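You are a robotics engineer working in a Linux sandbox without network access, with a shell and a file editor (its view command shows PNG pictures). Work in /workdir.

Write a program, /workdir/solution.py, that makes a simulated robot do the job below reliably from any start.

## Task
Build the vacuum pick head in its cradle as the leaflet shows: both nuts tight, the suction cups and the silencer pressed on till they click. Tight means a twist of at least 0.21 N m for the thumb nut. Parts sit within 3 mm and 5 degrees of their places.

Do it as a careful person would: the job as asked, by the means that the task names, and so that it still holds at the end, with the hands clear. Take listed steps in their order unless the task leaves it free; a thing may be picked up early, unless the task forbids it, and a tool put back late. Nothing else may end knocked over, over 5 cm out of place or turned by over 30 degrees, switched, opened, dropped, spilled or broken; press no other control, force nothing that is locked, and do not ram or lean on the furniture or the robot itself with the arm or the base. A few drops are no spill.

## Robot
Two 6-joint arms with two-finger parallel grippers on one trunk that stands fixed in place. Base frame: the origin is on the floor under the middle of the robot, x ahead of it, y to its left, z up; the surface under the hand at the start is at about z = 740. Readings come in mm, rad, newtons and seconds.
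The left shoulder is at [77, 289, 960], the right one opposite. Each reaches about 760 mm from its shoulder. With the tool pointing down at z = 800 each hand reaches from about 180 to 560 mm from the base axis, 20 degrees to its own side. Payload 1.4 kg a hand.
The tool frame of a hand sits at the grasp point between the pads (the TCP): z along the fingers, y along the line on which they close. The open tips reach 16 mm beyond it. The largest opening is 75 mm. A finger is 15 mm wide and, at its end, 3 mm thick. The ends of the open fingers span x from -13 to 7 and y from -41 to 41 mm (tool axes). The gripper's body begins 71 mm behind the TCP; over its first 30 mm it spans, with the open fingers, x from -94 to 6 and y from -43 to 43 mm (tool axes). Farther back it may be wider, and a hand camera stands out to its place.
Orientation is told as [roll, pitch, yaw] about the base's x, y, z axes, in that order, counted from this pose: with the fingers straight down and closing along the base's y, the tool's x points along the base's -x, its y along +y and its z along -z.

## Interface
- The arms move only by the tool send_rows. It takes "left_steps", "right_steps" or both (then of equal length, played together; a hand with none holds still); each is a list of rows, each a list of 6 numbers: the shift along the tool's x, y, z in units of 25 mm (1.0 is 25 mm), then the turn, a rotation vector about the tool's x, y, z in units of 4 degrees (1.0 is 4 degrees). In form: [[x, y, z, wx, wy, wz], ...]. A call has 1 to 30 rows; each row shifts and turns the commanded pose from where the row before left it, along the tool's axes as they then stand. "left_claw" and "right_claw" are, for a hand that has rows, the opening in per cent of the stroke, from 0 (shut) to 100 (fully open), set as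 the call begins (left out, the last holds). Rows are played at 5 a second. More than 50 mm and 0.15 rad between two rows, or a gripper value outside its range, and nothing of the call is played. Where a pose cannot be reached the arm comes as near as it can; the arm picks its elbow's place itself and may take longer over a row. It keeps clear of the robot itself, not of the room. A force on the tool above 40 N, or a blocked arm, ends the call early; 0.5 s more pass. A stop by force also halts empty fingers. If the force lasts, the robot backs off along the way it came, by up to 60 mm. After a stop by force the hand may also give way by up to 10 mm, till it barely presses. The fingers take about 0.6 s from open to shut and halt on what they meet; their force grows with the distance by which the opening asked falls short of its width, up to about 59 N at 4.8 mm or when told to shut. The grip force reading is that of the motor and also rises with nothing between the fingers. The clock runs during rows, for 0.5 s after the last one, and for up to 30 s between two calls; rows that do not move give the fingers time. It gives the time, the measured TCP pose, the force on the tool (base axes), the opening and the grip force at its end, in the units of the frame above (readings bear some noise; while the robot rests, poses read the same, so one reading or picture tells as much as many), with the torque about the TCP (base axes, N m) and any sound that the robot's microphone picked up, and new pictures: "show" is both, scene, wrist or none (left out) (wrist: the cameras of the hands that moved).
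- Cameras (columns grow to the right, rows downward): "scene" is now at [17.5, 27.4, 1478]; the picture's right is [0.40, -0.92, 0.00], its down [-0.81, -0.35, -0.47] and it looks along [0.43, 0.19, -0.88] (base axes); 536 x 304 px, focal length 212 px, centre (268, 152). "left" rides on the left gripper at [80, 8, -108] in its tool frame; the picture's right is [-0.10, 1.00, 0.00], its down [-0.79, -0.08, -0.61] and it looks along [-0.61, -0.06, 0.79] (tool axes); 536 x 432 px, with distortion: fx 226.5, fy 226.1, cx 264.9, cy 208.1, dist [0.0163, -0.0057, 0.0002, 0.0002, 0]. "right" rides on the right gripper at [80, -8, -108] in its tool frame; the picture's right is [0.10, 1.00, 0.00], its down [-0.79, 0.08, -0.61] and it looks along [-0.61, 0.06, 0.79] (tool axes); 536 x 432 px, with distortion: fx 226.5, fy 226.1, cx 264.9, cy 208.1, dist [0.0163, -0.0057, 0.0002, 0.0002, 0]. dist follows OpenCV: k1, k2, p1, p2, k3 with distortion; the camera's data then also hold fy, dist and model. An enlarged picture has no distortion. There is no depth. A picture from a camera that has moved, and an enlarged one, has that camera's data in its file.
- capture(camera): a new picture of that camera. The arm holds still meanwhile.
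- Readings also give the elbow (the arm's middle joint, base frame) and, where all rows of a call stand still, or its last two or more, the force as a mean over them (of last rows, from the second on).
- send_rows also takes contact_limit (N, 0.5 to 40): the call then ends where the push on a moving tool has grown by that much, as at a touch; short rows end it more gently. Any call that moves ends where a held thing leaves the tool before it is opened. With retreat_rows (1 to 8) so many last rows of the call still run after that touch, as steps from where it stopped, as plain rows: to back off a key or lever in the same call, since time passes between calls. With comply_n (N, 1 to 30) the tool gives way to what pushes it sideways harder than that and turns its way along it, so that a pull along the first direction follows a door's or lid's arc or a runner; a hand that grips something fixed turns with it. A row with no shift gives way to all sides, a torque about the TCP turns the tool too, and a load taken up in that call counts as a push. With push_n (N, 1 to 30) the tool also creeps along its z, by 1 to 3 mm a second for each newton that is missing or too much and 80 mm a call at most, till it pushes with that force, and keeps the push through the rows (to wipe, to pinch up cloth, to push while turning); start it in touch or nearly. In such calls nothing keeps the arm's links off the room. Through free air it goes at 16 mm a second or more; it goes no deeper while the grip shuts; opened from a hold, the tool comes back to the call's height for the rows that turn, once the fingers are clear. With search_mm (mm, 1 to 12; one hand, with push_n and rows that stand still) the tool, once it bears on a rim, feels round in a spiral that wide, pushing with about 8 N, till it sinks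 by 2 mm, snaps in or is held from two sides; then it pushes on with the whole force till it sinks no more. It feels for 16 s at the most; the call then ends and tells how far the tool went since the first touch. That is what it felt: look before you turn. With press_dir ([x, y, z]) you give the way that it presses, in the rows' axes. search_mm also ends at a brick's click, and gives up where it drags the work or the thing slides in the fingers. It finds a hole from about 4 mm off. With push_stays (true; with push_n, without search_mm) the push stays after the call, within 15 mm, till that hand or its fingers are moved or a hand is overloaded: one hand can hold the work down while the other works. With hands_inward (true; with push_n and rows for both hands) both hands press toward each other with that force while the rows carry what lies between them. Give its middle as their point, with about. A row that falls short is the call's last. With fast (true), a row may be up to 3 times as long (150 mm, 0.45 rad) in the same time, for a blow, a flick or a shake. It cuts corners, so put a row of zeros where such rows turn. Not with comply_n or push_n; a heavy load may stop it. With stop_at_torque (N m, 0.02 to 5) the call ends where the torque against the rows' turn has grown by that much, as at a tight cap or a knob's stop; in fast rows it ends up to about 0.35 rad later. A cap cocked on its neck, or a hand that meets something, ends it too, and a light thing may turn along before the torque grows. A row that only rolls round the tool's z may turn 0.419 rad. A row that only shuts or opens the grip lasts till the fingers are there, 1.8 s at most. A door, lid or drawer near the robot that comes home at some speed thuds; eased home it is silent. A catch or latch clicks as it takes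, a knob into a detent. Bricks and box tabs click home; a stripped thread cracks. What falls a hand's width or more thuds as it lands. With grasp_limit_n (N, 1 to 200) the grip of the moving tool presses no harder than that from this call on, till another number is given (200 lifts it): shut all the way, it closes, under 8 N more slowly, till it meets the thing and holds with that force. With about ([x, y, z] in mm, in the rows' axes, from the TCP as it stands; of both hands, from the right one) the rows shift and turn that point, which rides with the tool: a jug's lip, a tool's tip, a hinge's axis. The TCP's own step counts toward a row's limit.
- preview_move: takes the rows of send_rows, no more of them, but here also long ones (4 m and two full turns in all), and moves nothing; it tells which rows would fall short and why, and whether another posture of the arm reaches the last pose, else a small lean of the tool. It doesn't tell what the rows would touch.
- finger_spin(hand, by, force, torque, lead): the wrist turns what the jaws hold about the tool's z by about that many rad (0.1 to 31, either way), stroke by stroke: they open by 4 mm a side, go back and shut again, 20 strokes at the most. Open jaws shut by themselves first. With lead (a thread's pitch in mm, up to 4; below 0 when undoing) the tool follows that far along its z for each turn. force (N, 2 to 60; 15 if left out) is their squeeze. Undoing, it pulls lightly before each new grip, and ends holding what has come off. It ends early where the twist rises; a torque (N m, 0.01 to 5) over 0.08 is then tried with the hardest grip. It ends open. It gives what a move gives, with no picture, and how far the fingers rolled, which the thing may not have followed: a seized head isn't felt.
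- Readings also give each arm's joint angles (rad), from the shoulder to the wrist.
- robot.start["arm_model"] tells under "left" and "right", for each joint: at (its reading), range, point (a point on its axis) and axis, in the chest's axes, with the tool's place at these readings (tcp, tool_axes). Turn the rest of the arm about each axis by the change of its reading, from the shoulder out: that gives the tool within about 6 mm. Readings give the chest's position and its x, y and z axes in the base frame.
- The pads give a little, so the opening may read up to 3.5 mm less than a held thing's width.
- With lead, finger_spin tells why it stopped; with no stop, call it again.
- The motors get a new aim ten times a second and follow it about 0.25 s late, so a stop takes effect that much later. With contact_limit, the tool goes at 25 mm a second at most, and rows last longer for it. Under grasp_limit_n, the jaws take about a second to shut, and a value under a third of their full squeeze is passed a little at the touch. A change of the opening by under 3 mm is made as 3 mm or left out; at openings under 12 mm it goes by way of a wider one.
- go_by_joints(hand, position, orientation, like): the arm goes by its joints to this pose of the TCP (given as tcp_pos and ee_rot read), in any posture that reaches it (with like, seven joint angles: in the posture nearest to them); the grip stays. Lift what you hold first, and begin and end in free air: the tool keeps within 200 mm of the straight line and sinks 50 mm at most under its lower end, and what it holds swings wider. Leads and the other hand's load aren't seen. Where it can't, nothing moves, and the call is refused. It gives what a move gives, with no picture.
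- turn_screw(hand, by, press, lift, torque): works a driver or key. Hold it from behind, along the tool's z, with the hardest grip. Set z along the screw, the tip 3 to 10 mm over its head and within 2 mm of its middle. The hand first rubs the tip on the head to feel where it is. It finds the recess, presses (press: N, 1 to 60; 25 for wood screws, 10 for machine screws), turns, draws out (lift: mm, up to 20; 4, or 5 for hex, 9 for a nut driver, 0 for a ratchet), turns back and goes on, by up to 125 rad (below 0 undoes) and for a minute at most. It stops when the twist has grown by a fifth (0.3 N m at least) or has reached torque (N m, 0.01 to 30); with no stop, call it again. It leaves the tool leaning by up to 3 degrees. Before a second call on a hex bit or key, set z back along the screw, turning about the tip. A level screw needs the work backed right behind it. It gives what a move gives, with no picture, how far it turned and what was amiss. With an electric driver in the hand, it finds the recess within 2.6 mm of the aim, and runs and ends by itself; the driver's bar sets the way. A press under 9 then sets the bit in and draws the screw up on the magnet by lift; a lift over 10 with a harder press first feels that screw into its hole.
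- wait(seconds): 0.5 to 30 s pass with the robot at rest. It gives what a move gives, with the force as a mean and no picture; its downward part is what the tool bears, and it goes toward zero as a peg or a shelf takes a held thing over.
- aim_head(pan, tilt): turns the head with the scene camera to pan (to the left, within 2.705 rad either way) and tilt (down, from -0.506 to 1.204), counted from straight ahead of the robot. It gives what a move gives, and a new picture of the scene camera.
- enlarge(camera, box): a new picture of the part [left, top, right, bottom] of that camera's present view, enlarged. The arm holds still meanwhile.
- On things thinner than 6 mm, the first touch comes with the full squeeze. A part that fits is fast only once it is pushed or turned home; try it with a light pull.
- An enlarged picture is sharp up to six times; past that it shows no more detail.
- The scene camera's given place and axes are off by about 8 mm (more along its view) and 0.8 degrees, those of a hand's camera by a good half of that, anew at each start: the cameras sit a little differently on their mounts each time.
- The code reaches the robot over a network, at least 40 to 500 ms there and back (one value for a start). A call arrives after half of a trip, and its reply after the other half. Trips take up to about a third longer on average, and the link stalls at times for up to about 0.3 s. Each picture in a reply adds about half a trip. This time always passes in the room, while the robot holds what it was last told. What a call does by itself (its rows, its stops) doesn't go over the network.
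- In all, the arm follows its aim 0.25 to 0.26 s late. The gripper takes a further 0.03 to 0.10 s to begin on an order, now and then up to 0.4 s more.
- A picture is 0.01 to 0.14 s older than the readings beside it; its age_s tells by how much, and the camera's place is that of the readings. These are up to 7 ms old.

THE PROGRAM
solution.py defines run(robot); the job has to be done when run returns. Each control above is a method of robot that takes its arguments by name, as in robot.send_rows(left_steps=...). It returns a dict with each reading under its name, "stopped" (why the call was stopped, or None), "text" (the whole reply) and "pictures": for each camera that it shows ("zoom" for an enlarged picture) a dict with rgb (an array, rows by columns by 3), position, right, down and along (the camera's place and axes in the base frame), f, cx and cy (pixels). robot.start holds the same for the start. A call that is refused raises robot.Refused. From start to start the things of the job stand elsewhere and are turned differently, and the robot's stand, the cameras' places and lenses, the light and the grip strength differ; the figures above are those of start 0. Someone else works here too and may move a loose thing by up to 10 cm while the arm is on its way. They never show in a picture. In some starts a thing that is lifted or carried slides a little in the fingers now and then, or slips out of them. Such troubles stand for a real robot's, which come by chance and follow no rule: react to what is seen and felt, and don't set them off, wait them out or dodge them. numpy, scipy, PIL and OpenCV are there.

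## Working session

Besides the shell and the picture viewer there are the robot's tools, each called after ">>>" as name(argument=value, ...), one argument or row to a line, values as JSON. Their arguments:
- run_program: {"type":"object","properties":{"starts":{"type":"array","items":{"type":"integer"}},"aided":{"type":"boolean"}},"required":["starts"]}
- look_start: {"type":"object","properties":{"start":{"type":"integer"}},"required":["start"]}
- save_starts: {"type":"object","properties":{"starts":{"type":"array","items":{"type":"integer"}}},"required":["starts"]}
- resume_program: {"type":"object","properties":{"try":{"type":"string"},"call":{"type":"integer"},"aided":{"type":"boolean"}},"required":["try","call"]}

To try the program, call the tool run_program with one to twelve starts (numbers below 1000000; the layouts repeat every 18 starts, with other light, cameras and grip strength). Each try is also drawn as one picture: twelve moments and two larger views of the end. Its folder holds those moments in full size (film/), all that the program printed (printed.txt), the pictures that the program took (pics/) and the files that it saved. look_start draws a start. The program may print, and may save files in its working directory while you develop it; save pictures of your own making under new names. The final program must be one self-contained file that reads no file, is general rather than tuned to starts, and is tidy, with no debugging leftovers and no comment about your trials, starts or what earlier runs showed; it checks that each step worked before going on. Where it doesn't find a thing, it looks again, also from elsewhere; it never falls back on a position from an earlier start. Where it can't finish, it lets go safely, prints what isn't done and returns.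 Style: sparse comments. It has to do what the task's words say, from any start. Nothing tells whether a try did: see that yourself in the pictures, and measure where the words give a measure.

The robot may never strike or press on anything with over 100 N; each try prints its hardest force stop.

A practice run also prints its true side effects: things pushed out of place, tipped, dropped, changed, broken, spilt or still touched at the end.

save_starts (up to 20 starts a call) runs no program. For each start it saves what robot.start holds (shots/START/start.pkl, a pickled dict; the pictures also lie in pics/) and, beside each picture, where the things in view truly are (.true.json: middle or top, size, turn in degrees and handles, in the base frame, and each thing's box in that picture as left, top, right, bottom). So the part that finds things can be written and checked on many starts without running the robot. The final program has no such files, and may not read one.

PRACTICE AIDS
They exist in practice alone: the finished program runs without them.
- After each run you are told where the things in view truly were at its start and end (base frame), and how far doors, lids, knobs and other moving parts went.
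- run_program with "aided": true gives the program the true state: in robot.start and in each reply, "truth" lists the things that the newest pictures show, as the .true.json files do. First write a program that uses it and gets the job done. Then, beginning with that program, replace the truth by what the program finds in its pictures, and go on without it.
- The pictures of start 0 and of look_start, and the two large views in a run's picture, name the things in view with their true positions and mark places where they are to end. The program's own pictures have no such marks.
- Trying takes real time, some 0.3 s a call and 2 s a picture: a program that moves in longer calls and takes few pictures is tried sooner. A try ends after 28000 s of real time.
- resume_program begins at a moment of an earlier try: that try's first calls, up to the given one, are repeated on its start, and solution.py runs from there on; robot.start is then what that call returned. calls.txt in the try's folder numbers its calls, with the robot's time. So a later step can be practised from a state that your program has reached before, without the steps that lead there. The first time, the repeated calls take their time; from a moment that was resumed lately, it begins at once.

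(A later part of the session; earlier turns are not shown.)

```bash
cd /workdir && cat src/a_geom.py src/b_shapes.py
```

```text
"""Builds the vacuum pick head in its cradle. Lengths are in mm, angles in rad."""
from itertools import islice

import cv2
import numpy as np
from scipy.linalg import block_diag
from scipy.spatial import ConvexHull
from scipy.spatial.transform import Rotation

EX, EY, UP = np.eye(3)
DOWNWARD = np.diag([-1.0, 1.0, -1.0])
DEG = np.pi / 180


# ---------------------------------------------------------------- geometry

def norm(v):
    return np.linalg.norm(v, axis=-1)


def unit(v):
    return v / (norm(v)[..., None] + 1e-12)


def turn(w):
    return Rotation.from_rotvec(w).as_matrix()


def about(axis, angle):
    return turn(np.multiply.outer(angle, axis))


def turn_of(R):
    return Rotation.from_matrix(R).as_rotvec()


def swing(a, b):
    """The shortest rotation that takes direction a to direction b."""
    w = np.cross(a, b)
    return turn(unit(w) * np.arctan2(norm(w), np.dot(a, b)))


def angle_between(a, b):
    return np.arctan2(norm(np.cross(a, b)), np.sum(a * b, -1))


def heading(v):
    return np.arctan2(v[..., 1], v[..., 0])


def flat(v):
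    return v * [1, 1, 0]


def lattice(*axes):
    return np.stack(np.meshgrid(*axes, indexing="ij"), -1).reshape(-1, len(axes))


class Kinematics:
    """Closed-form kinematics of one arm, for arrays of poses; the right arm mirrors the left."""
    BASE = np.array([60.0, 300.0, 960.0])
    WRIST = np.array([-44.0, 0.0, -166.3])
    REST = np.array([[1.0, 0, 0], [0, 0, -1], [0, 1, 0]])
    SHOULDER, UPPER, FORE, KINK, LINK = 20.0, 264.0, 252.24, -0.2402, 74.0
    JOINTS = [0, 1, 3, 4, 5, 6]

    def __init__(self, side, ranges):
        self.mirror = np.array([1.0, 1.0 if side == "left" else -1.0, 1.0])
        self.base = self.BASE * self.mirror
        self.low, self.high = np.array(ranges)[self.JOINTS].T

    def joints(self, p, R):
        p, R = p * self.mirror, R * np.outer(self.mirror, self.mirror)
        w = p + R @ self.WRIST - self.BASE
        q1 = -heading(w)
        A = about(UP, q1) @ R @ self.REST.T
        pitch = np.arctan2(A[..., 2, 1], -A[..., 0, 1]) + np.pi / 2
        r = norm(flat(w)) - self.SHOULDER - self.LINK * np.sin(pitch)
        z = w[..., 2] - self.LINK * np.cos(pitch)
        c = (r * r + z * z - self.UPPER ** 2 - self.FORE ** 2) / (2 * self.UPPER * self.FORE)
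        bend = np.arccos(np.clip(c, -1, 1))
        q2 = np.arctan2(r, z) - np.arctan2(self.FORE * np.sin(bend), self.UPPER + self.FORE * np.cos(bend))
        q3 = bend - self.KINK
        return np.stack([q1, q2, q3, pitch - q2 - q3, np.arccos(np.clip(A[..., 1, 1], -1, 1)),
                         np.arctan2(-A[..., 1, 0], A[..., 1, 2])], -1)

    def pose(self, q):
        q1, q2, q3, q4, q5, q6 = np.moveaxis(q, -1, 0)
        links = ((self.UPPER, q2), (self.FORE, q2 + q3 + self.KINK), (self.LINK, q2 + q3 + q4))
        r = self.SHOULDER + sum(length * np.sin(a) for length, a in links)
        z = sum(length * np.cos(a) for length, a in links)
        R = about(UP, -q1) @ about(EY, q2 + q3 + q4) @ about(EX, -q5) @ about(EY, q6) @ self.REST
        p = self.BASE + np.stack([r * np.cos(q1), -r * np.sin(q1), z], -1) - R @ self.WRIST
        return p * self.mirror, R * np.outer(self.mirror, self.mirror)

    def margin(self, q):
        """How far a posture is from the joint limits and from the stretched elbow."""
        return np.minimum(np.minimum(q - self.low, self.high - q).min(-1), (q[..., 2] + self.KINK - 0.2) / 2)


# ---------------------------------------------------------------- shapes

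TABLE, MAT = 740.0, 746.0
PORTS, STUDS = (-76.0, -38.0, 38.0, 76.0), (-118.0, 118.0)
RACK_HOLES = [(-85, 7.5), (-42.5, 7.5), (0, 7.5), (42.5, 7.5), (85, 9.5)]


def box(lo, hi):
    return lattice(*zip(lo, hi)).astype(float)


def box_lines(v):
    return [(v[i], v[i + k]) for i in range(8) for k in (1, 2, 4) if not i & k]


def chain(points):
    return list(zip(points, points[1:]))


def loop(points, z):
    return chain([(x, y, z) for x, y in points + points[:1]])


def along(a, b, step):
    a, b = np.array(a, float), np.array(b, float)
    n = max(1, round(norm(b - a) / step))
    return a + (np.arange(n)[:, None] + 0.5) / n * (b - a), np.tile((b - a) / n, (n, 1))


def around(x, r, z, step):
    n = max(12, round(2 * np.pi * r / step))
    a = np.arange(n) * 2 * np.pi / n
    out = np.c_[np.cos(a), np.sin(a), 0 * a]
    return r * out + [x, 0, z], np.cross(UP, out) * 2 * np.pi * r / n


class Shape:
    """Convex solids and turned profiles (x, [(r, z), ...]), with the lines and rings that show on them."""

    def __init__(self, solids=(), lines=(), lathes=(), rings=(), step=2.07, fine=0.83):
        self.solids = [np.array(v, float) for v in solids]
        self.planes = [np.unique(ConvexHull(v).equations.round(6), axis=0) for v in self.solids]
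        self.lathes = [(x, np.array(p, float)) for x, p in lathes]
        marks = [along(a, b, step) for a, b in lines] + [around(*ring, fine) for ring in rings]
        self.marks = [np.vstack([np.zeros((0, 3))] + [m[k] for m in marks]) for k in (0, 1)]
        self.cones = np.array([(x, *a, *b) for x, p in self.lathes for a, b in chain(p) if b[1] > a[1]]).reshape(-1, 5)
        flanks = [np.hstack(along(c[:3], c[[0, 3, 4]], fine * 0.7)) for c in self.cones]
        self.flanks = np.vstack([np.zeros((0, 6))] + flanks)
        self.corners = np.vstack(self.solids + [around(x, r, z, 4)[0] for x, p in self.lathes for r, z in p])
        self.lo, self.hi = self.corners.min(0), self.corners.max(0)

    def edges(self, eye):
        """Points of the outline as seen from the eye, and the piece of outline that each stands for."""
        x, r, z, _, dr, dz = self.flanks.T
        c = (r + dr * (eye[2] - z) / dz) / (np.hypot(eye[0] - x, eye[1]) + 1e-9)
        P, T = [self.marks[0]], [self.marks[1]]
        for side in (1, -1):
            a = np.arctan2(eye[1], eye[0] - x) + side * np.arccos(np.clip(c, -1, 1))
            P.append(np.c_[x + r * np.cos(a), r * np.sin(a), z])
            T.append(np.c_[dr * np.cos(a), dr * np.sin(a), dz] * (np.abs(c) < 0.97)[:, None])
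        return np.vstack(P), np.vstack(T)

    def hides(self, P, eye):
        far = norm(eye - P)
        D = (eye - P) / far[:, None] + 1e-9
        a, b = (self.lo - P) / D, (self.hi - P) / D
        i = np.flatnonzero(np.minimum(np.maximum(a, b).min(1), far) > np.maximum(np.minimum(a, b).max(1), 0.3))
        hidden = np.zeros(len(P), bool)
        P, D = P[i], D[i]
        for planes in self.planes:
            rate = D @ planes[:, :3].T
            t = -(P @ planes[:, :3].T + planes[:, 3] + 0.1) / rate
            hidden[i] |= np.where(rate > 0, t, 1e9).min(1) > np.where(rate < 0, t, 0.6).max(1)
        if len(self.cones):
            x, r0, z0, r1, z1 = self.cones.T
            (px, py, pz), (dx, dy, dz) = P.T[:, :, None], D.T[:, :, None]
            a, b, k = (z0 - pz) / dz, (z1 - pz) / dz, (r1 - r0) / (z1 - z0)
            t0, t1 = np.maximum(np.minimum(a, b), 0.3), np.maximum(a, b)
            r, dr, px = r0 - 0.05 + k * (pz - z0), k * dz, px - x
            A, B, C = dx * dx + dy * dy - dr * dr, px * dx + py * dy - r * dr, px * px + py * py - r * r
            for t in (t0, t1, np.clip(-B / A, t0, t1)):
                hidden[i] |= ((t1 > t0) & (A * t * t + 2 * B * t + C < 0)).any(1)
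        return hidden

    def distance(self, P):
        d = [(P @ planes[:, :3].T + planes[:, 3]).max(-1) for planes in self.planes]
        for x, r0, z0, r1, z1 in self.cones:
            side = np.hypot(P[..., 0] - x, P[..., 1]) - max(r0, r1)
            d.append(np.maximum(side, np.maximum(z0 - P[..., 2], P[..., 2] - z1)))
        return np.min(d, 0)


def turned(profile, rings, bores=()):
    return Shape(lathes=[(0, profile)], rings=[(0, *profile[i]) for i in rings] + [(0, *b) for b in bores])


def slab(length, width, height, holes=(), step=2.07):
    v = box((-length / 2, -width / 2, 0), (length / 2, width / 2, height))
    return Shape([v], box_lines(v), rings=[(x, r, height) for x, r in holes], step=step)


def bored(centre, port, stud):
    return [(0, centre)] + [(x, port) for x in PORTS] + [(x, stud) for x in STUDS]


def cradle_shape(length=149.7, width=44.7, base=9.7, inner=100.3, outer=145.6, half=25.5, pocket=16.0, end=136.0,
                 floor=30.0, top=35.7):
    solids = [box((-length, -width, 0), (length, width, base))]
    lines = box_lines(solids[0])
    for s in (1, -1):
        a, b, e = s * inner, s * outer, s * end
        solids += [box((a, -half, 1), (b, half, floor)), box((e, -half, 1), (b, half, top)),
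                   box((a, -half, 1), (b, -pocket, top)), box((a, pocket, 1), (b, half, top))]
        block = [(a, -half), (b, -half), (b, half), (a, half)]
        hollow = [(a, pocket), (e, pocket), (e, -pocket), (a, -pocket)]
        lines += loop(block + hollow, top) + loop(block, 10.2) + loop(hollow, floor)
        lines += [((x, y, base), (x, y, top)) for x, y in block]
    return Shape(solids, lines)


def bar_shape(length=134.7, half=14.7, under=14.3, top=21.7, boss=24.7, foot=5.7, stud=3.9, crown=2.7, chamfer=1.5):
    v = box((-length, -half, under), (length, half, top))
    studs = [(x, [(stud, top), (stud, 72 - chamfer), (crown, 72)]) for x in STUDS]
    rings = [(0, boss, 0.3), (0, boss, foot)] + [(x, *ring) for x in STUDS for ring in ((stud, 22), (crown, 72))]
    return Shape([v], box_lines(v), studs + [(0, [(boss, 0), (boss, foot)])], rings)


def leaflet_shape(half=212.0, back=150.0, height=260.0):
    face = [(-half, 0, 0), (half, 0, 0), (half, back, height), (-half, back, height)]
    return Shape([face + [(-half, 190, 0), (half, 190, 0)]], chain(face + face[:1]), step=6.1)


def basket_shape(x=161.0, y=127.0, height=57.5):
    lines = []
    for z in (0, height):
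        for s in (1, -1):
            lines += [((20 - x, s * y, z), (x - 20, s * y, z)), ((s * x, 20 - y, z), (s * x, y - 20, z))]
    return Shape([box((-x, -y, 0), (x, y, height))], lines, step=6.1)


def finger_shape():
    """The finger on the +y side, shut."""
    end = [(x, y, 16) for x in (6.0, -5.2) for y in (0, 2.9)]
    knee = [(x, y, -10) for x in (7.4, -26.5) for y in (0, 6.8)]
    root = [(x, y, -35) for x in (7.4, -55) for y in (0, 24)]
    slide = [(x, y, z) for x in (7.4, -94) for y in (0, 33) for z in (-44, -72)]
    lines = [(end[1], knee[1]), (end[2], knee[2]), (end[0], knee[0]), (end[0], end[2]), (end[0], (6.0, 2.1, 16))]
    return Shape([end + knee, knee + root, root + slide], lines, step=0.43)


SHAPES = {
    "mat": slab(812, 329, MAT - TABLE, step=6.1),
    "rack": slab(210, 34, 14, RACK_HOLES),
    "leaflet": leaflet_shape(),
    "basket": basket_shape(),
    "cradle": cradle_shape(),
    "bar": bar_shape(),
    "manifold": slab(270, 44, 24, bored(9.25, 7.25, 4.5)),
    "plate": slab(270, 44, 8, bored(6.5, 5.6, 4.5)),
    "filter": turned([(5.8, 0), (7, 1.2), (7, 8.8), (5.8, 10)], (0, 1, 2, 3)),
    "stem": turned([(5.8, 0), (7, 1.2), (7, 10.5), (5, 10.5), (5, 39), (4.2, 40), (2.9, 40), (2.9, 46.6), (1.75, 49)],
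                   (0, 1, 2, 5, 8)),
    "cartridge": turned([(7.8, 0), (9, 1.2), (9, 21.5), (6, 21.5), (6, 37), (5.2, 38), (2.9, 38), (2.9, 44.6), (1.75, 47)],
                        (0, 1, 2, 5, 8)),
    "nut": turned([(9, 0), (9, 5.5), (14.8, 5.5), (14.8, 16)], (0, 1, 2, 3), [(4.2, 0), (4.2, 16)]),
    "silencer": turned([(8, 0), (8, 12), (7.3, 14), (8, 16), (8, 18), (7.3, 20), (8, 22), (8, 25), (7.3, 26)], (0, 8),
                       [(3.1, 0)]),
    "cup": turned([(7.5, 0), (7.5, 11), (9.9, 12.8), (6.8, 15.6), (9.9, 17.9), (6.8, 20.3), (10.1, 24)], (0, 2, 4, 6),
                  [(3.1, 0)]),
    "finger": finger_shape(),
    "palm": Shape([box((-96, -52, -105), (8, 52, -50)), box((-105, -60, -200), (17, 60, -105))]),
    "camera": Shape([[(x, y, z) for x, z in ((72, -110), (96, -93), (116, -118), (92, -135)) for y in (-26, 26)],
                     box((0, -16, -122), (80, 16, -106))]),
    "limb": turned([(42, -35), (42, 295)], ()),
    "wrist": turned([(48, -40), (48, 120)], ()),
    "stand": Shape([box((-200, -495, 850), (155, 467, 895))]),
}
LONG = ("cradle", "bar", "manifold", "plate")
SMALL = {"filter": 4, "stem": 4, "cartridge": 1, "nut": 2, "silencer": 1, "cup": 4}


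class Thing:
    def __init__(self, kind, p, R=np.eye(3)):
        self.kind, self.shape, self.p, self.R = kind, SHAPES[kind], np.array(p, float), R
        self.match = 0.0
        self.seen = 0.0

    def world(self, P):
        return np.asarray(P) @ self.R.T + self.p

    def local(self, P):
        return (P - self.p) @ self.R

    def move(self, shift, rotation, centre):
        self.p, self.R = centre + rotation @ (self.p - centre) + shift, rotation @ self.R

    def copy(self):
        return Thing(self.kind, self.p, self.R)

    @property
    def axis(self):
        return self.R[:, 2]

    @property
    def upright(self):
        return self.R[2, 2] > 0.97

    @property
    def corners(self):
        return self.world(self.shape.corners)

    @property
    def height(self):
        return self.shape.hi[2]

    @property
    def middle(self):
        return self.p + self.axis * self.height / 2
```

```bash
cd /workdir && cat src/e_arm.py
```

```text
# ---------------------------------------------------------------- arms

STROKE = 75.0


class Failed(Exception):
    pass


def hand_parts(p, R, gap):
    fingers = [Thing("finger", p + R[:, 1] * s * gap / 2, R * [1, s, 1]) for s in (1, -1)]
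    return fingers + [Thing("palm", p, R)]


def skin(shape, steps):
    """Points on a shape's surface, with a spacing for each solid."""
    points = [shape.corners]
    for v, step in zip(shape.solids, steps):
        for a, b, c in v[ConvexHull(v).simplices]:
            n = int(max(norm(b - a), norm(c - a), norm(c - b)) / step * 1.5) + 1
            w = lattice(range(n + 1), range(n + 1)) / n
            P = a + w[w.sum(1) <= 1] @ [b - a, c - a]
            points.append(P[np.unique((P / step).round(), axis=0, return_index=True)[1]])
    return np.vstack(points)


FINGER_SKIN = skin(SHAPES["finger"], (4, 7, 14))
BODY_SKIN = np.vstack([skin(SHAPES["palm"], (20, 40)), skin(SHAPES["camera"], (9, 12))])


def hand_skin(gap):
    finger = FINGER_SKIN + EY * gap / 2
    return np.vstack([finger, finger * [1, -1, 1], BODY_SKIN])


class Arm:
    """One arm: its readings, its command, and a learnt model of where the hand truly is."""
    LAG = np.array([3, 11, 6, 4, 5, 5]) * 1e-3
    STIFFNESS = np.array([80, 80, 80, 10, 10, 10]) * 1e3

    def __init__(self, robot, side):
        self.robot, self.side = robot, side
        self.kin = Kinematics(side, robot.start["arm_model"][side]["range"])
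        self.samples, self.weights = [], None
        self.held, self.grip, self.way, self.load = None, None, None, 0.0
        self.heard, self.stopped = "", None
        self.read(robot.start)
        self.command, self.sag = self.reading, np.zeros(6)
        view = View(robot.start["pictures"][side])
        self.lens = view
        self.mount = self.told_mount = (view.p - self.reading[0]) @ self.reading[1], self.reading[1].T @ view.R

    def read(self, reply):
        side = self.side
        self.reading = (np.array(reply[side + "_tcp_pos"], float),
                        Rotation.from_euler("xyz", reply[side + "_ee_rot"]).as_matrix() @ DOWNWARD)
        self.q = self.kin.joints(*self.reading)
        self.gap = reply[side + "_finger_gap"]
        self.force, self.twist = np.array(reply[side + "_force"], float), reply[side + "_moment"][2]
        self.heard += str(reply.get("heard") or "")

    def jacobian(self, q):
        p, R = self.kin.pose(q)
        moved, turned_ = self.kin.pose((q[:, None] + 1e-4 * np.eye(6)).reshape(-1, 6))
        spin = turn_of(turned_ @ np.repeat(R, 6, 0).transpose(0, 2, 1))
        return np.c_[moved - np.repeat(p, 6, 0), spin].reshape(-1, 6, 6).transpose(0, 2, 1) * 1e4

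    def features(self, q):
        """How joint offsets and offsets of the hand and of the map would displace the hand, each by its spread."""
        (p, R), J = self.kin.pose(q), self.jacobian(q)
        F = np.zeros((len(q), 6, 19))
        F[:, :, :6] = J * 2.5 * DEG
        F[:, :3, 6:9], F[:, 3:, 9:12] = 8 * R, 1.5 * DEG * R
        F[:, :3, 12:15] = np.diag([10, 10, 8])
        F[:, :3, 15:18] = 6 * about(UP, -q[:, 0] * self.kin.mirror[1])
        F[:, :, 18] = J[:, :, 1] * norm(flat(p - self.kin.base))[:, None] / 400 * DEG
        return F

    def kernel(self, a, b):
        near = np.exp(-0.5 * (norm(a[:, None] - b) / 0.35) ** 2) + 0.3 * np.exp(-norm(a[:, None] - b) / 0.12)
        local = np.diag([1.2, 1.2, 1.2, 0.35 * DEG, 0.35 * DEG, 0.35 * DEG]) ** 2
        return self.features(a).reshape(-1, 19) @ self.features(b).reshape(-1, 19).T + np.kron(near, local)

    def learn(self, palm, doubt):
        """Takes in where the hand was seen to be at the present reading."""
        error = np.r_[palm.p - self.reading[0], turn_of(palm.R @ self.reading[1].T)]
        self.samples = [s for s in self.samples if norm(s[0] - self.q) > 0.12][-40:] + [(self.q, error, doubt)]
        q, errors, doubts = (np.array(a) for a in zip(*self.samples))
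        doubts[:-1] += np.diag([0.8] * 3 + [0.3 * DEG] * 3) ** 2
        self.weights = q, np.linalg.solve(self.kernel(q, q) + block_diag(*doubts), errors.ravel())
        self.carry()

    def error(self, q):
        if self.weights is None:
            return np.zeros(q.shape)
        return (self.kernel(q.reshape(-1, 6), self.weights[0]) @ self.weights[1]).reshape(q.shape)

    def pose(self, q=None):
        q = self.q if q is None else q
        (p, R), e = self.kin.pose(q), self.error(q)
        return p + e[..., :3], turn(e[..., 3:]) @ R

    def solve(self, p, R):
        """The joint readings at which the hand truly has this pose."""
        q = self.kin.joints(p, R)
        for _ in range(4 if q.size < 150 else 2):
            e = self.error(q)
            q = self.kin.joints(p - e[..., :3], turn(-e[..., 3:]) @ R)
        return q

    @property
    def aim(self):
        return self.kin.joints(*self.command) - self.sag - self.strain(self.q, self.load * UP)[0]

    def rows(self, postures):
        rows = []
        for p, R in zip(*self.kin.pose(postures + self.sag + self.strain(postures, self.load * UP))):
            p0, R0 = self.command
            rows.append(np.r_[(p - p0) @ R0 / 25, turn_of(R0.T @ R) / (4 * DEG)].round(6).tolist())
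            self.command = p, R
        return rows

    def paced(self, postures, speed=1.0):
        """Postures, one for each row, along the way from the command through these; it eases in and out."""
        way = np.vstack([np.linspace(a, b, 24) for a, b in chain([self.aim] + list(postures))])
        p, R = self.kin.pose(way)
        length = np.maximum(norm(np.diff(p, axis=0)) / 46, norm(turn_of(R[1:] @ R[:-1].transpose(0, 2, 1))) / 0.14)
        length = np.r_[0, np.cumsum(length / speed + 1e-9)]
        for n in range(1, 400):
            k = np.arange(n)
            pace = np.minimum(1, 0.25 + 0.35 * np.minimum(k, n - 1 - k))
            if pace.sum() >= length[-1]:
                break
        return list(np.stack([np.interp(np.cumsum(pace) / pace.sum() * length[-1], length, j) for j in way.T], 1))

    def take(self, reply):
        self.read(reply)
        self.stopped = reply["stopped"]
        if "commanded pose is now the measured" in reply["text"]:
            self.command = self.reading
        self.carry()
        return reply

    def carry(self):
        if self.held is not None:
            p, R = self.pose()
            self.held.p, self.held.R = p + R @ self.grip[0], R @ self.grip[1]

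    def hold(self, thing):
        p, R = self.pose()
        self.held, self.grip = thing, ((thing.p - p) @ R, R.T @ thing.R)

    def play(self, postures, gap=None, **options):
        if gap is not None:
            options[self.side + "_claw"] = float(np.clip(100 * gap / STROKE, 0, 100))
        for k in range(0, len(postures), 30):
            before = self.command
            try:
                reply = self.take(self.robot.send_rows(**{self.side + "_steps": self.rows(postures[k:k + 30])}, **options))
            except self.robot.Refused as refusal:
                self.command = before
                raise Failed(f"a move was refused: {refusal}")
            if self.held is not None and self.gap < 3:
                raise Failed(f"the {self.held.kind} slipped out of the fingers")
            if self.stopped:
                break

    def lead(self, step):
        """How far the command has to be ahead for the joints to make this step against their friction."""
        return self.LAG * np.clip(step / 0.002, -1, 1)

    def glide(self, postures, gap=None, **options):
        """A move through free air; what the arm falls short by beyond its friction is sag, and is made up for from then on."""
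        before = self.q if len(postures) < 4 else postures[-4]
        gain = 0.6 if norm(postures[-1] - self.q) > 0.3 else 0.25
        self.play(postures, gap, **options)
        if self.stopped:
            raise Failed(f"the {self.side} arm was stopped: {self.stopped}")
        lead, moved = self.aim - self.q, self.q - before
        friction = np.where(np.abs(moved) > 0.003, lead + gain * (self.lead(moved) - lead), lead)
        self.sag = np.clip(self.sag + lead - np.clip(friction, -1.4 * self.LAG, 1.4 * self.LAG), -0.04, 0.04)

    def line(self, p, R, pace):
        """Postures for a short way to this pose, pace mm a row; going down, it lines up first."""
        p0, R0 = self.pose()
        w = turn_of(R @ R0.T)
        n = int(np.ceil(max(norm(p - p0), 150 * norm(w)) / pace + 1e-6))
        f = np.r_[np.arange(1, n), [n - 0.25] * (n > 1), n][:, None] / n
        early = np.minimum(1, 2 * f) if p[2] < p0[2] else f
        q = self.solve(p0 + (f * UP + early * (1 - UP)) * (p - p0), turn(early * w) @ R0)
        if self.kin.margin(q).min() < min(0, self.kin.margin(self.q)):
            raise Failed(f"out of the {self.side} arm's reach")
        return self.leading(q)

    def leading(self, q):
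        lead, postures = np.clip(self.aim - self.q, -self.LAG, self.LAG), []
        for a, b in chain([self.q, *q]):
            lead = np.clip(lead + 2 * self.lead(b - a), -self.LAG, self.LAG)
            postures.append(b + lead)
        return postures

    def reach(self, p, R, tolerance=1.0, lever=25.0, pace=8.0, tries=5, slack=1.0):
        """Goes straight to a pose and nudges the hand till the readings agree; the height counts less by slack."""
        self.glide(self.line(p, R, pace))
        goal = self.solve(p, R)
        J = self.jacobian(goal[None])[0] * np.array([1, 1, 1 / slack, lever, lever, lever])[:, None]
        for _ in range(tries):
            miss = J @ (goal - self.q)
            if norm(miss) < tolerance:
                break
            step = np.linalg.solve(J.T @ J + 25 ** 2 * np.eye(6), J.T @ miss)
            lead = self.aim - self.q
            lead = np.where(lead * step > self.lead(step) * step, lead, 0.8 * self.lead(step))
            self.glide([self.q + step + lead])
        return norm(J @ (goal - self.q))

    def fingers(self, gap, force=200):
        self.play([self.q] * 2, gap, grasp_limit_n=force)

    def relax(self):
        if np.abs(self.aim - self.q).max() > 0.015:
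            self.play(self.paced([self.q], 0.6))

    def strain(self, q, force):
        """How far the command has to lie from these postures for the tool to press with this force."""
        return (force[..., None] * self.jacobian(np.atleast_2d(q))[:, :3]).sum(1) / self.STIFFNESS

    def limbs(self):
        q1, q2, q3, q4 = self.q[:4]
        out = about(UP, -q1) @ EX * self.kin.mirror
        p, parts = self.kin.base + self.kin.SHOULDER * out + self.error(self.q)[:3], []
        for kind, length, a in (("limb", self.kin.UPPER, q2), ("limb", self.kin.FORE, q2 + q3 + self.kin.KINK),
                                ("wrist", self.kin.LINK, q2 + q3 + q4)):
            way = np.sin(a) * out + np.cos(a) * UP
            parts.append(Thing(kind, p, swing(UP, way)))
            p = p + length * way
        return parts + [Thing("camera", *self.pose())]

    def view(self, picture):
        view = View(picture)
        R = view.R @ self.told_mount[1].T
        self.reading = view.p - R @ self.told_mount[0], R
        self.q = self.kin.joints(*self.reading)
        self.carry()
        return self.anchored(view, *self.pose())

    def anchored(self, view, p, R):
        view.p, view.R = p + R @ self.mount[0], R @ self.mount[1]
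        return view

    def picture(self):
        return self.view(self.robot.capture(camera=self.side)["pictures"][self.side])

    def close_up(self, P, margin):
        """An enlarged picture of these points."""
        frame = framing(self.anchored(self.lens, *self.pose()), P, margin)
        return self.view(self.robot.enlarge(camera=self.side, box=frame)["pictures"]["zoom"])


def framing(view, P, margin):
    X = (np.reshape(P, (-1, 3)) - view.p) @ view.R
    uv = view.centre + view.f * np.vstack([(X[:, :2] + m) / np.maximum(X[:, 2:], 20) for m in (margin, -margin)])
    half = view.size * np.clip((np.ptp(uv, axis=0) / view.size).max(), 1 / 6, 0.9) / 2
    middle = np.clip((uv.min(0) + uv.max(0)) / 2, half, view.size - half)
    return [int(v) for v in np.r_[middle - half, middle + half]]
```

```bash
cd /workdir && cat src/f_bench.py src/g_find.py
```

```text
# ---------------------------------------------------------------- the bench: map, looking and moving

class Bench:
    AREA = (np.array([100.0, -430.0]), np.array([790.0, 720.0]))

    def __init__(self, robot):
        self.robot = robot
        self.arms = self.left, self.right = Arm(robot, "left"), Arm(robot, "right")
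        self.things = [Thing("stand", [0, 0, 0])]
        self.built = []
        self.head = self.last = self.origin = None

    def all(self, *kinds):
        return [t for t in self.things if t.kind in kinds]

    def blockers(self):
        things = [t for t in self.things if t.kind != "mat"]
        return things + [part for a in self.arms for part in hand_parts(*a.pose(), a.gap)]

    def distance(self, P, ignore=(), limit=30.0):
        """Distance of points from everything on the bench, up to a limit."""
        d = np.minimum(P[:, 2] - TABLE, limit)
        for t in self.things:
            if t in ignore:
                continue
            corners = t.corners
            i = np.flatnonzero(P[:, 2] < corners[:, 2].max() + limit)
            i = i[((P[i] > corners.min(0) - limit) & (P[i] < corners.max(0) + limit)).all(1)]
            if len(i):
                d[i] = np.minimum(d[i], t.shape.distance(t.local(P[i])))
            if t.kind == "basket":
                d = np.minimum(d, P[:, 1] - corners[:, 1].min() - 10)   # the wall runs along its far side
        return d

    def clearance(self, points, p, R, ignore=(), limit=30.0):
        """For each pose, the least distance of these points of the tool frame."""
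        parts = np.array_split(np.arange(len(p)), len(p) // 100 + 1)
        return np.concatenate([self.distance((points @ R[i].transpose(0, 2, 1) + p[i, None]).reshape(-1, 3), ignore, limit)
                               .reshape(len(i), len(points)).min(1) for i in parts])

    def route(self, arm, goal, gap):
        """Postures that lead to the goal well clear of everything."""
        points = hand_skin(max(gap or 0, arm.gap))
        if arm.held is not None:
            points = np.vstack([points, skin(arm.held.shape, (10,)) @ arm.grip[1].T + arm.grip[0]])
        ends = np.array([arm.q, goal])
        p, R = arm.pose(ends)
        room = self.clearance(points, p, R, [arm.held])
        radius = norm(flat(p - arm.kin.base))[:, None]
        inward = flat(arm.kin.base - p) / radius * (radius > 400) + EX * (p[:, :1] < 290)
        best = None
        for height, draw in [(0, 0)] + [(h, d) for h in (820, 850, 880, 915, 950) for d in (0, 0.4, 1.0)]:
            rise = np.maximum(height - p[:, 2:], 0)
            vias = list(arm.solve(p + rise * (UP + draw * inward), R)) + [goal]
            way = np.vstack([np.linspace(a, b, 3 + int(norm(b - a) / 0.05)) for a, b in chain([arm.q] + vias)])
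            if arm.kin.margin(way).min() < min(0.02, arm.kin.margin(ends).min() - 0.005):
                continue
            at, turned_ = arm.pose(way)
            need = np.minimum(22, (room - 1 + 0.3 * norm(at[:, None] - p)).min(1))
            spare = (self.clearance(points, at, turned_, [arm.held]) - need).min()
            if best is None or spare > best[0]:
                best = spare, vias
            if spare >= 0:
                break
        if best is None or best[0] < -12:
            raise Failed(f"no clear way for the {arm.side} arm")
        return best[1]

    def travel(self, arm, goal, gap=None, speed=1.0):
        if arm.kin.margin(goal) < 0:
            raise Failed(f"out of the {arm.side} arm's reach")
        arm.glide(arm.paced(self.route(arm, goal, gap), speed), gap)

    def together(self, goals):
        ways = [arm.paced([goal]) for arm, goal in zip(self.arms, goals)]
        n = max(map(len, ways))
        ways = [way + way[-1:] * (n - len(way)) for way in ways]
        for k in range(0, n, 30):
            reply = self.robot.send_rows(**{a.side + "_steps": a.rows(way[k:k + 30]) for a, way in zip(self.arms, ways)})
            for arm in self.arms:
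                arm.take(reply)
            if reply["stopped"]:
                raise Failed(reply["stopped"])

    def calibrate(self, arm):
        """Finds the camera's place on the hand from the open fingertips."""
        p, R = arm.pose()
        fingers = hand_parts(p, R, arm.gap)[:2]
        view = arm.close_up([f.world([0, 0, 6]) for f in fingers], 20)
        mount = Freedom([view], p, [6, 6, 6, 0.006, 0.006, 0.009], view.R)
        snap(view, fingers, [], mount, [16, 16, 20, 0, 0, 0], 1.3)
        if refine([view], fingers, [], [mount], 1.5, 5) < 0.6:
            raise Failed(f"the {arm.side} fingers were not seen")
        arm.mount = (view.p - p) @ R, R.T @ view.R

    def locate(self, arm):
        """Finds where the hand truly is by fitting the map to its camera's picture."""
        view = arm.picture()
        palm, rng = Thing("palm", *arm.pose()), np.random.default_rng(0)
        step = (view.p[2] - MAT) / 75
        best = 0.0, palm, None
        for wide in range(0 if arm.samples else 2, 3 if arm.samples else 9):
            p, R = palm.p + (wide > 2) * flat(rng.normal(0, 14, 3)), palm.R
            arm.anchored(view, p, R)
            hand = hand_parts(p, R, arm.gap) + ([arm.held.copy()] if arm.held is not None else [])
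            blockers = hand + self.all("stand", "basket")
            marks = [t.copy() for t in self.things if t not in blockers and t is not arm.held
                     and (t.kind not in SMALL or view.shows(t.p, -40))]
            compact = [t for t in marks if t.kind != "leaflet"]
            shift, twist = [(4, 0.025), (8, 0.05), (15, 0.1)][min(wide, 2)]
            free = Freedom([view] + hand, p, [shift] * 3 + [twist] * 3)
            if wide > 1:
                snap(view, compact, blockers, free, [0, 0, 0, 0.17, 0.17, 0.14], step * 1.3)
            if wide:
                snap(view, compact, blockers, free, [14, 14, 8, 0, 0, 0.04], step * 0.8)
            refine([view], compact, blockers, [free], step * 2.2, 5)
            slack = [Freedom([t], t.p, [4, 4, 2, 0.02, 0.01, 0.02] if t.kind == "leaflet" else [1, 1, 0.4, 0.002, 0.002, 0.004])
                     for t in marks if not any(t.p @ t.p == b.p @ b.p for b in self.built)]
            refine([view], marks, blockers, [free] + slack, step * 1.4, 4)
            seen = np.minimum([t.seen for t in marks], 80)
            score = seen @ [t.match for t in marks] / (seen.sum() + 10)
            if score > best[0]:
                best = score, hand[2], free.doubt
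            if score > 0.8:
                break
        if best[0] > 0.68:
            arm.learn(*best[1:])
        view.score = best[0]
        return arm.anchored(view, *arm.pose())

    def from_above(self, P, margin):
        """An enlarged picture of these points by the scene camera."""
        view = View(self.robot.enlarge(camera="scene", box=framing(self.head, P, margin))["pictures"]["zoom"])
        view.p, view.R, view.screens = self.head.p, self.head.R, self.left.limbs() + self.right.limbs()
        return view

    def parked(self, arm):
        return np.array([-0.25 if arm is self.left else 0.05, -0.1, 1.5, 0.5, np.pi / 2, 0])

    def park(self, arm):
        if norm(arm.q - self.parked(arm)) > 0.2:
            self.travel(arm, self.parked(arm))

    def use(self, arm):
        """Gets the other arm out of the way, and this one its bearings."""
        self.park(self.right if arm is self.left else self.left)
        anchor = self.all("cradle", "rack")[-(arm is self.right)].p
        for back in (0, 60, -60):
            if not arm.samples:
                p = np.array([np.clip(anchor[0] - 100, 300, 380) - back / 2, anchor[1] + 50 + back, 930])
                self.travel(arm, arm.kin.joints(p, about(EY, -0.1) @ DOWNWARD))
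                self.locate(arm)
        if not arm.samples:
            raise Failed(f"the {arm.side} hand did not find its bearings")



# ---------------------------------------------------------------- taking stock

class Stock(Bench):
    AREA = (np.array([130.0, -430.0]), np.array([790.0, 720.0]))

    def spare(self, kind):
        return [t for t in self.all(kind) if t not in self.built]

    def missing(self, kind):
        return SMALL.get(kind, 1) - len(self.all(kind))

    def scenery(self):
        return self.blockers() + self.all("mat")

    def overview(self):
        """The whole bench from above."""
        tiles = [self.from_above(P + lattice([-95, 95], [-185, 185], [0]), 4) for P in lattice([285, 480, 675], [-225, 145, 515], [MAT])]
        return stitch(self.head, tiles, (170, -560), (900, 760))

    def gather(self, view, area, kinds, trust=True):
        """Puts the missing parts that show clearly on the map, and returns the doubtful ones."""
        doubtful = []
        for group in ([k for k in kinds if k in HUES], [k for k in kinds if k not in HUES]):
            found = [f for k in group if self.missing(k) for f in find_small(view, k, self.scenery(), area, self.missing(k))]
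            for score, thing in distinct(view, found):
                if trust and thing.upright and score > 0.38 and self.missing(thing.kind):
                    self.things.append(thing)
                elif score > 0.12:
                    doubtful.append(thing)
        return doubtful

    def examine(self, arm, guesses):
        """Takes a close look at the guesses in view, and returns the others."""
        rest = []
        for guess in guesses:
            view = arm.anchored(arm.lens, *arm.pose())
            P = guess.middle + 25 * unit(view.p - guess.middle) + lattice([-10, 0, 10], [-10, 0, 10], [0])
            if len(unhidden(view, P, self.blockers())) < len(P) or view.scale(guess.p) < 0.5:
                rest.append(guess)
            elif self.missing(guess.kind) and all(norm(t.middle - guess.middle) > 12 for t in self.all(*SMALL)):
                score, thing = identify(arm.close_up(guess.middle, 42), guess, self.scenery())
                if score > 0.4 and all(norm(t.middle - thing.middle) > 12 for t in self.all(*SMALL)):
                    self.things.append(thing)
        return rest

    def scan(self, centre, kinds, guesses):
        """Looks over a part of the bench with the nearer hand's camera."""
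        arm = self.left if centre[1] > 0 else self.right
        self.use(arm)
        out = flat(centre - arm.kin.base)
        p = flat(arm.kin.base) + unit(out) * np.clip(norm(out) - 45, 240, 470) + 905 * UP
        pitch = np.interp(norm(out), [170, 290, 520, 650], [-0.15, 0.3, 0.3, 0.5])
        self.travel(arm, arm.solve(p, about(UP, heading(out)) @ about(EY, -pitch) @ DOWNWARD), STROKE)
        self.locate(arm)
        guesses = self.examine(arm, guesses)
        for side in (0, 130, -130):
            middle = centre + side * np.cross(UP, unit(out))
            if any(map(self.missing, kinds)):
                view = arm.close_up(middle, 95)
                area = np.maximum(middle[:2] - 130, self.AREA[0]), np.minimum(middle[:2] + 130, self.AREA[1])
                self.examine(arm, self.gather(view, area, kinds, False)[:4])
        return guesses

    def seek(self, kinds, guesses=(), near=None):
        """Scans the bench part by part, till none of these small parts is missing."""
        x = self.all("cradle")[0].p[0] if not self.all("mat") else self.all("mat")[0].p[0]
        centres = [np.array([x + dx, y, MAT]) for dx, y in ((130, -120), (130, 170), (-80, -130), (-80, 150), (30, 440))]
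        if near is not None:
            centres = [flat(near) + MAT * UP] + sorted(centres, key=lambda c: norm(c - near))
        for centre in centres:
            if any(map(self.missing, kinds)):
                try:
                    guesses = self.scan(centre, kinds, guesses)
                except Failed as trouble:
                    print(trouble)

    def search(self, kind, near=None):
        """Finds a part anew: from above first, then with the hands' cameras."""
        for arm in self.arms:
            self.park(arm)
        view = self.overview()
        if kind in SMALL:
            self.seek([kind], self.gather(view, self.AREA, [kind]), near)
        else:
            thing = find_long(view, straight_edges(view), kind, self.things)
            self.things += [thing] * (thing is not None)
        if not self.spare(kind):
            raise Failed(f"no {kind} was found")

    def survey(self):
        self.together([self.parked(arm) for arm in self.arms])
        for arm in self.arms:
            self.calibrate(arm)
        for pan, tilt in ((0.0, 1.1), (0.15, 1.02), (-0.1, 1.17)):
            self.head = View(self.robot.aim_head(pan=pan, tilt=tilt)["pictures"]["scene"])
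            view = self.overview()
            self.things = find_fixtures(view, self.head)
            if not any(map(self.missing, LONG + ("mat", "leaflet"))):
                break
        if self.missing("cradle"):
            raise Failed("the cradle was not found")
        self.built = self.all("cradle")
        self.seek(list(SMALL), self.gather(view, self.AREA, SMALL))
```

```bash
cd /workdir && cat src/h_hand.py
```

```text
# ---------------------------------------------------------------- handling parts

# the pinch's height on the part and depth along the fingers, the part's width there, the squeeze (N)
GRIPS = {"bar": (18, 8, 30, 200), "manifold": (14, 8, 44, 200), "plate": (4.5, 12.5, 44, 200),
         "filter": (7.5, 13.7, 14, 15), "stem": (30, 8, 10, 200), "cartridge": (32, 10, 12, 40),
         "nut": (11, 11, 30, 200), "silencer": (16, 8, 16, 45), "cup": (17, 8, 20, 32)}
# for grips across a part: the pinch's height, and the lean (degrees) from which the part rights itself
CROSSWISE = {"filter": (5, 22), "stem": (31, 3), "cartridge": (31, 4), "nut": (9.5, 20), "silencer": (15, 14), "cup": (15, 14)}
WEIGHTS = {"bar": 3.0, "manifold": 3.5, "plate": 1.5}
ANY_PITCH = [None, 0] + [s * a for a in (10, 20, 30, 40, 44, 48, 52, 56, 62, 75, 90, 105, 120, 135) for s in (1, -1)]


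class Grip:
    """A way to hold a part: by its sides, the fingers pitched (degrees) against its axis, or without a pitch by its ends."""

    def __init__(self, kind, pitch):
        height, self.depth, self.width, self.force = GRIPS[kind]
        self.pitch, lean = pitch, 0
        if pitch is None:
            self.width, self.depth, self.force = SHAPES[kind].hi[2], 11.5, 15
            height = self.width / 2
            self.taking = self.leaving = about(EX, np.pi / 2) @ about(EY, np.pi / 2) @ DOWNWARD
        else:
            if abs(pitch) > 35:
                height, lean = CROSSWISE[kind]
                bite = min(5.5, 0.43 * self.width)
                self.depth = 16 - (bite - 5.6 * abs(np.cos(pitch * DEG))) / abs(np.sin(pitch * DEG))
            self.taking, self.leaving = (about(EY, -a * DEG) @ DOWNWARD for a in (pitch, pitch - np.sign(pitch) * lean))
        self.point = height * UP
        self.gap = max(self.width, 2 * SHAPES[kind].hi[1] * (kind != "bar")) + 14


class Handling(Stock):
    def stances(self, arm, thing, grip, leaving=False, ignore=None):
        """Costs and poses of the hand for all the sides from which it could take the thing, or leave it here."""
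        azimuths = np.array([0, np.pi]) if thing.kind in LONG else heading(thing.R[2]) + np.arange(36) * 10 * DEG
        R = thing.R @ about(UP, azimuths) @ (grip.leaving if leaving else grip.taking)
        p = thing.world(grip.point) - grip.depth * R[:, :, 2] + 2 * leaving * UP
        cost = np.full(len(p), np.inf)
        i = np.flatnonzero((R[:, 2, 2] < -0.45) & (np.abs(R[:, 2, 1]) < 0.4) & (norm(flat(p - arm.kin.base)) < 720))
        if len(i):
            q = arm.solve(p[i], R[i])
            above = q + arm.kin.joints(p[i] + self.lift(thing) * UP, R[i]) - arm.kin.joints(p[i], R[i])
            margin = np.minimum(arm.kin.margin(q), arm.kin.margin(above))
            effort = (12 * np.maximum(0.25 - margin, 0) + 0.25 * q[:, 5] ** 2 + 0.5 * (q[:, 4] - np.pi / 2) ** 2
                      + 4 * np.abs(R[i, 2, 1]) + 8 * (1 + R[i, 2, 2]))
            cost[i] = np.where(margin < 0.04, np.inf, effort)
        i = np.flatnonzero(np.isfinite(cost))
        if len(i):
            points = hand_skin(grip.width + 9 if leaving else grip.gap)
            need = np.clip(0.06 * norm((points - grip.depth * UP)[:, ::2]), 1.2, 8)
            d = self.distance((points @ R[i].transpose(0, 2, 1) + p[i, None]).reshape(-1, 3), [thing, ignore, arm.held], 20)
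            room = (d.reshape(len(i), -1) / need).min(1)
            cost[i] += np.where(room < 0.5, np.inf, 0.8 * np.maximum(2.5 - room, 0) ** 2)
        return cost, p, R

    def stance(self, *arguments):
        cost, p, R = self.stances(*arguments)
        k = cost.argmin()
        return cost[k], p[k], R[k]

    def transfer(self, thing, goals, pitches):
        """The cheapest (cost, arm, grip, goal) to bring a thing to one of the goals."""
        best = np.inf, None, None, None
        takes = [(self.stance(arm, thing, grip)[0] + 3 * (grip.pitch is None), arm, grip)
                 for arm in self.arms for grip in (Grip(thing.kind, pitch) for pitch in pitches)]
        for cost, arm, grip in sorted(takes, key=lambda take: take[0]):
            for goal in goals:
                if cost + 0.5 < best[0]:
                    total = cost + self.stance(arm, goal, grip, True, thing)[0]
                    if total < best[0]:
                        best = total, arm, grip, goal
        return best

    def lift(self, thing):
        return 55 if thing.kind in LONG else 35

    def look(self, arm, thing):
        """Fits a thing on the bench to a close picture, and tells whether it is there."""
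        if thing.kind in LONG:
            view = arm.picture()
            free = Freedom([thing], thing.middle, [4, 4, 2, 0.004, 0.004, 0.03], thing.R)
            snap(view, [thing], self.blockers(), free, [6, 6, 0, 0, 0, 0.03], 1.5)
            return refine([view], [thing], self.blockers(), [free], 4, 6) > 0.6
        view = arm.close_up(thing.corners, 12)
        free = loose(thing, rise=0.3 if thing.upright else 1.0)
        snap(view, [thing], self.blockers(), free, [10, 10, 0, 0, 0, 0], 1.0)
        return refine([view], [thing], self.blockers(), [free], 1.5, 5) > 0.6

    def slip(self, arm):
        p, R = arm.pose()
        return Freedom([arm.held], p + 10 * R[:, 2], [1.5, 0.5, 1.5, 0.01, 0.08, 0.01], R)

    def inspect(self, arm):
        """Fits the held thing to a close picture."""
        thing = arm.held
        view = arm.picture() if thing.kind in LONG else arm.close_up(thing.corners, 8)
        self.refit(arm, view)
        arm.hold(thing)

    def refit(self, arm, view):
        """Follows a thing that has slid or turned in the fingers."""
        hand = hand_parts(*arm.pose(), arm.gap)
        if refine([view], [arm.held], hand, [self.slip(arm)], 2.5, 5) < 0.75:
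            before = arm.held.match, arm.held.p, arm.held.R
            arm.carry()
            free = self.slip(arm)
            snap(view, [arm.held], hand, free, [7, 0, 7, 0, 0.15 if arm.held.kind in LONG else 0.45, 0], 1.0)
            if refine([view], [arm.held], hand, [free], 1.5, 5) < before[0] + 0.1:
                arm.held.match, arm.held.p, arm.held.R = before

    def pick(self, arm, thing, grip):
        self.use(arm)
        self.last, lift = thing, self.lift(thing)
        _, p, R = self.stance(arm, thing, grip)
        self.travel(arm, arm.solve(p + (lift + 10) * UP, R), grip.gap)
        self.locate(arm)
        before = thing.copy()
        if not self.look(arm, thing):
            raise Failed(f"the {thing.kind} is not where it was")
        Q = thing.R @ before.R.T if thing.kind in LONG else swing(before.axis, thing.axis)
        if abs(before.axis[2]) < 0.2:
            Q = about(UP, heading(thing.axis) - heading(before.axis))
        p, R = thing.world(grip.point) + Q @ (p - before.world(grip.point)), Q @ R
        self.origin = thing.copy()
        arm.reach(p + (min(thing.corners[:, 2].max() - p[2], 12) + 21) * UP, R, 2.0, slack=3)
        arm.reach(p, R, 1.2, 100 if thing.kind in LONG else 25, tries=3)
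        arm.fingers(0, grip.force)
        if not grip.width - 4.5 < arm.gap < grip.width + 3:
            raise Failed(f"the {thing.kind} was missed")
        p, R = arm.pose()
        arm.hold(thing)
        offset, Q = arm.grip
        side = Q[:, 1] if thing.kind in LONG else Q[:, 2] if grip.pitch is None else unit(EY - Q[:, 2] * Q[1, 2])
        centred = swing(side * np.sign(side[1]), EY) @ Q
        arm.grip = (offset + Q @ grip.point) * [1, 0, 1] - centred @ grip.point, centred
        arm.load, arm.way = WEIGHTS.get(thing.kind, 0.0), grip
        arm.glide(arm.line(p + lift * UP, R, 10))
        self.inspect(arm)

    def hand_for(self, arm, goal, R=None):
        """The hand's pose near orientation R that gives the held thing this pose."""
        offset, Q = arm.grip
        R = arm.pose()[1] if R is None else R
        if goal.kind in LONG:
            R = max((goal.R @ about(UP, a) @ Q.T for a in (0, np.pi)), key=lambda S: (S * R).sum())
        else:
            R = swing(R @ Q[:, 2], goal.axis) @ R
        return goal.p - R @ offset, R

    def release(self, arm, rise=30):
        arm.held, arm.load = None, 0.0
        arm.relax()
        arm.fingers(arm.gap + 11)
        p, R = arm.pose()
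        arm.glide(arm.line(p + rise * UP, R, 10))

    def free_spots(self):
        """Places with room around them, the handiest first."""
        P = lattice(np.arange(230, 500, 12.0), np.arange(-260, 340, 12.0), [MAT + 5])
        room = np.min([t.shape.distance(t.local(P)) for t in self.things if t.kind != "mat"], 0)
        levels = np.array([ground(P + d, self.things) for d in lattice([-32, 32], [-32, 32], [0])])
        P[:, 2] = levels[0]
        far = np.max([norm(flat(P - arm.kin.base)) for arm in self.arms], 0)
        merit = np.minimum(room, 90) - 0.25 * np.maximum(far - 430, 0)
        spots = []
        for k in np.argsort(-merit):
            if room[k] > 26 and np.ptp(levels[:, k]) == 0 and all(norm(P[k] - s) > 55 for s in spots):
                spots.append(P[k])
        return spots[:14]

    def put_down(self, arm, place):
        thing, grip = arm.held, arm.way
        R = self.stance(arm, place, grip, True)[2]
        pose = place.copy()
        pose.move(0, swing(place.axis, R @ grip.taking[2]), place.middle)
        pose.p[2] += place.corners[:, 2].min() - pose.corners[:, 2].min()
        p, R = self.hand_for(arm, pose, R)
        self.travel(arm, arm.solve(p + self.lift(thing) * UP, R), speed=0.7)
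        self.locate(arm)
        self.inspect(arm)
        p, R = self.hand_for(arm, pose, R)
        arm.reach(p + 5 * UP, R, 2.5, tries=2)
        arm.play(arm.line(p - 1.5 * UP, R, 3))
        self.release(arm, 35)
        thing.p, thing.R = place.p, place.R
        if not self.look(arm, thing):
            raise Failed(f"the {thing.kind} did not stay as it was put down")

    def direct(self, thing, goal):
        """The best way to take an upright thing straight to its goal, with the fingers as steep as the goal allows."""
        steep = 10 if thing.kind in ("filter", "nut") else 20
        if thing.kind in LONG or all(self.stance(arm, goal, Grip(goal.kind, pitch), True)[0] > 6
                                     for arm in self.arms for pitch in (0, steep)):
            steep = 30
        return self.transfer(thing, [goal], range(-steep, steep + 1, 10))

    def next_move(self, thing, goal):
        """A move that brings a part nearer to standing where a hand can take it to its goal."""
        spots = self.free_spots()
        standing = [Thing(thing.kind, spot) for spot in spots]
        handy = (t for t in standing if self.direct(t, goal)[0] < np.inf)
        plan = self.transfer(thing, list(islice(handy, 5)), ANY_PITCH)
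        if plan[1] is None and not thing.upright:
            plan = self.transfer(thing, standing, ANY_PITCH)
        if plan[1] is None and not thing.upright:
            radius = thing.shape.hi[1]
            lying = (posed(thing.kind, spot + radius * UP, unit(flat(arm.kin.base - spot))) for spot in spots for arm in self.arms)
            plans = (self.transfer(thing, [place], ANY_PITCH) for place in lying)
            plan = next((p for p in plans if p[1] and self.transfer(p[3], standing[:5], ANY_PITCH[8:20])[1]), plan)
        return plan

    def fetch(self, goal):
        """Ends with a part for this goal upright in a hand, and returns that arm."""
        for _ in range(5):
            if not self.spare(goal.kind):
                self.search(goal.kind)
            parts = sorted(self.spare(goal.kind), key=lambda t: (not t.upright, norm(t.p - goal.p)))
            for thing in parts:
                _, arm, grip, _ = self.direct(thing, goal) if thing.upright else (None,) * 4
                if arm:
                    self.pick(arm, thing, grip)
                    return arm
            for thing in parts if goal.kind in SMALL else []:
                _, arm, grip, place = self.next_move(thing, goal)
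                if arm:
                    self.pick(arm, thing, grip)
                    self.put_down(arm, place)
                    break
            else:
                break
        self.last = parts[0]
        raise Failed(f"the {goal.kind} cannot be taken from where it is")
```

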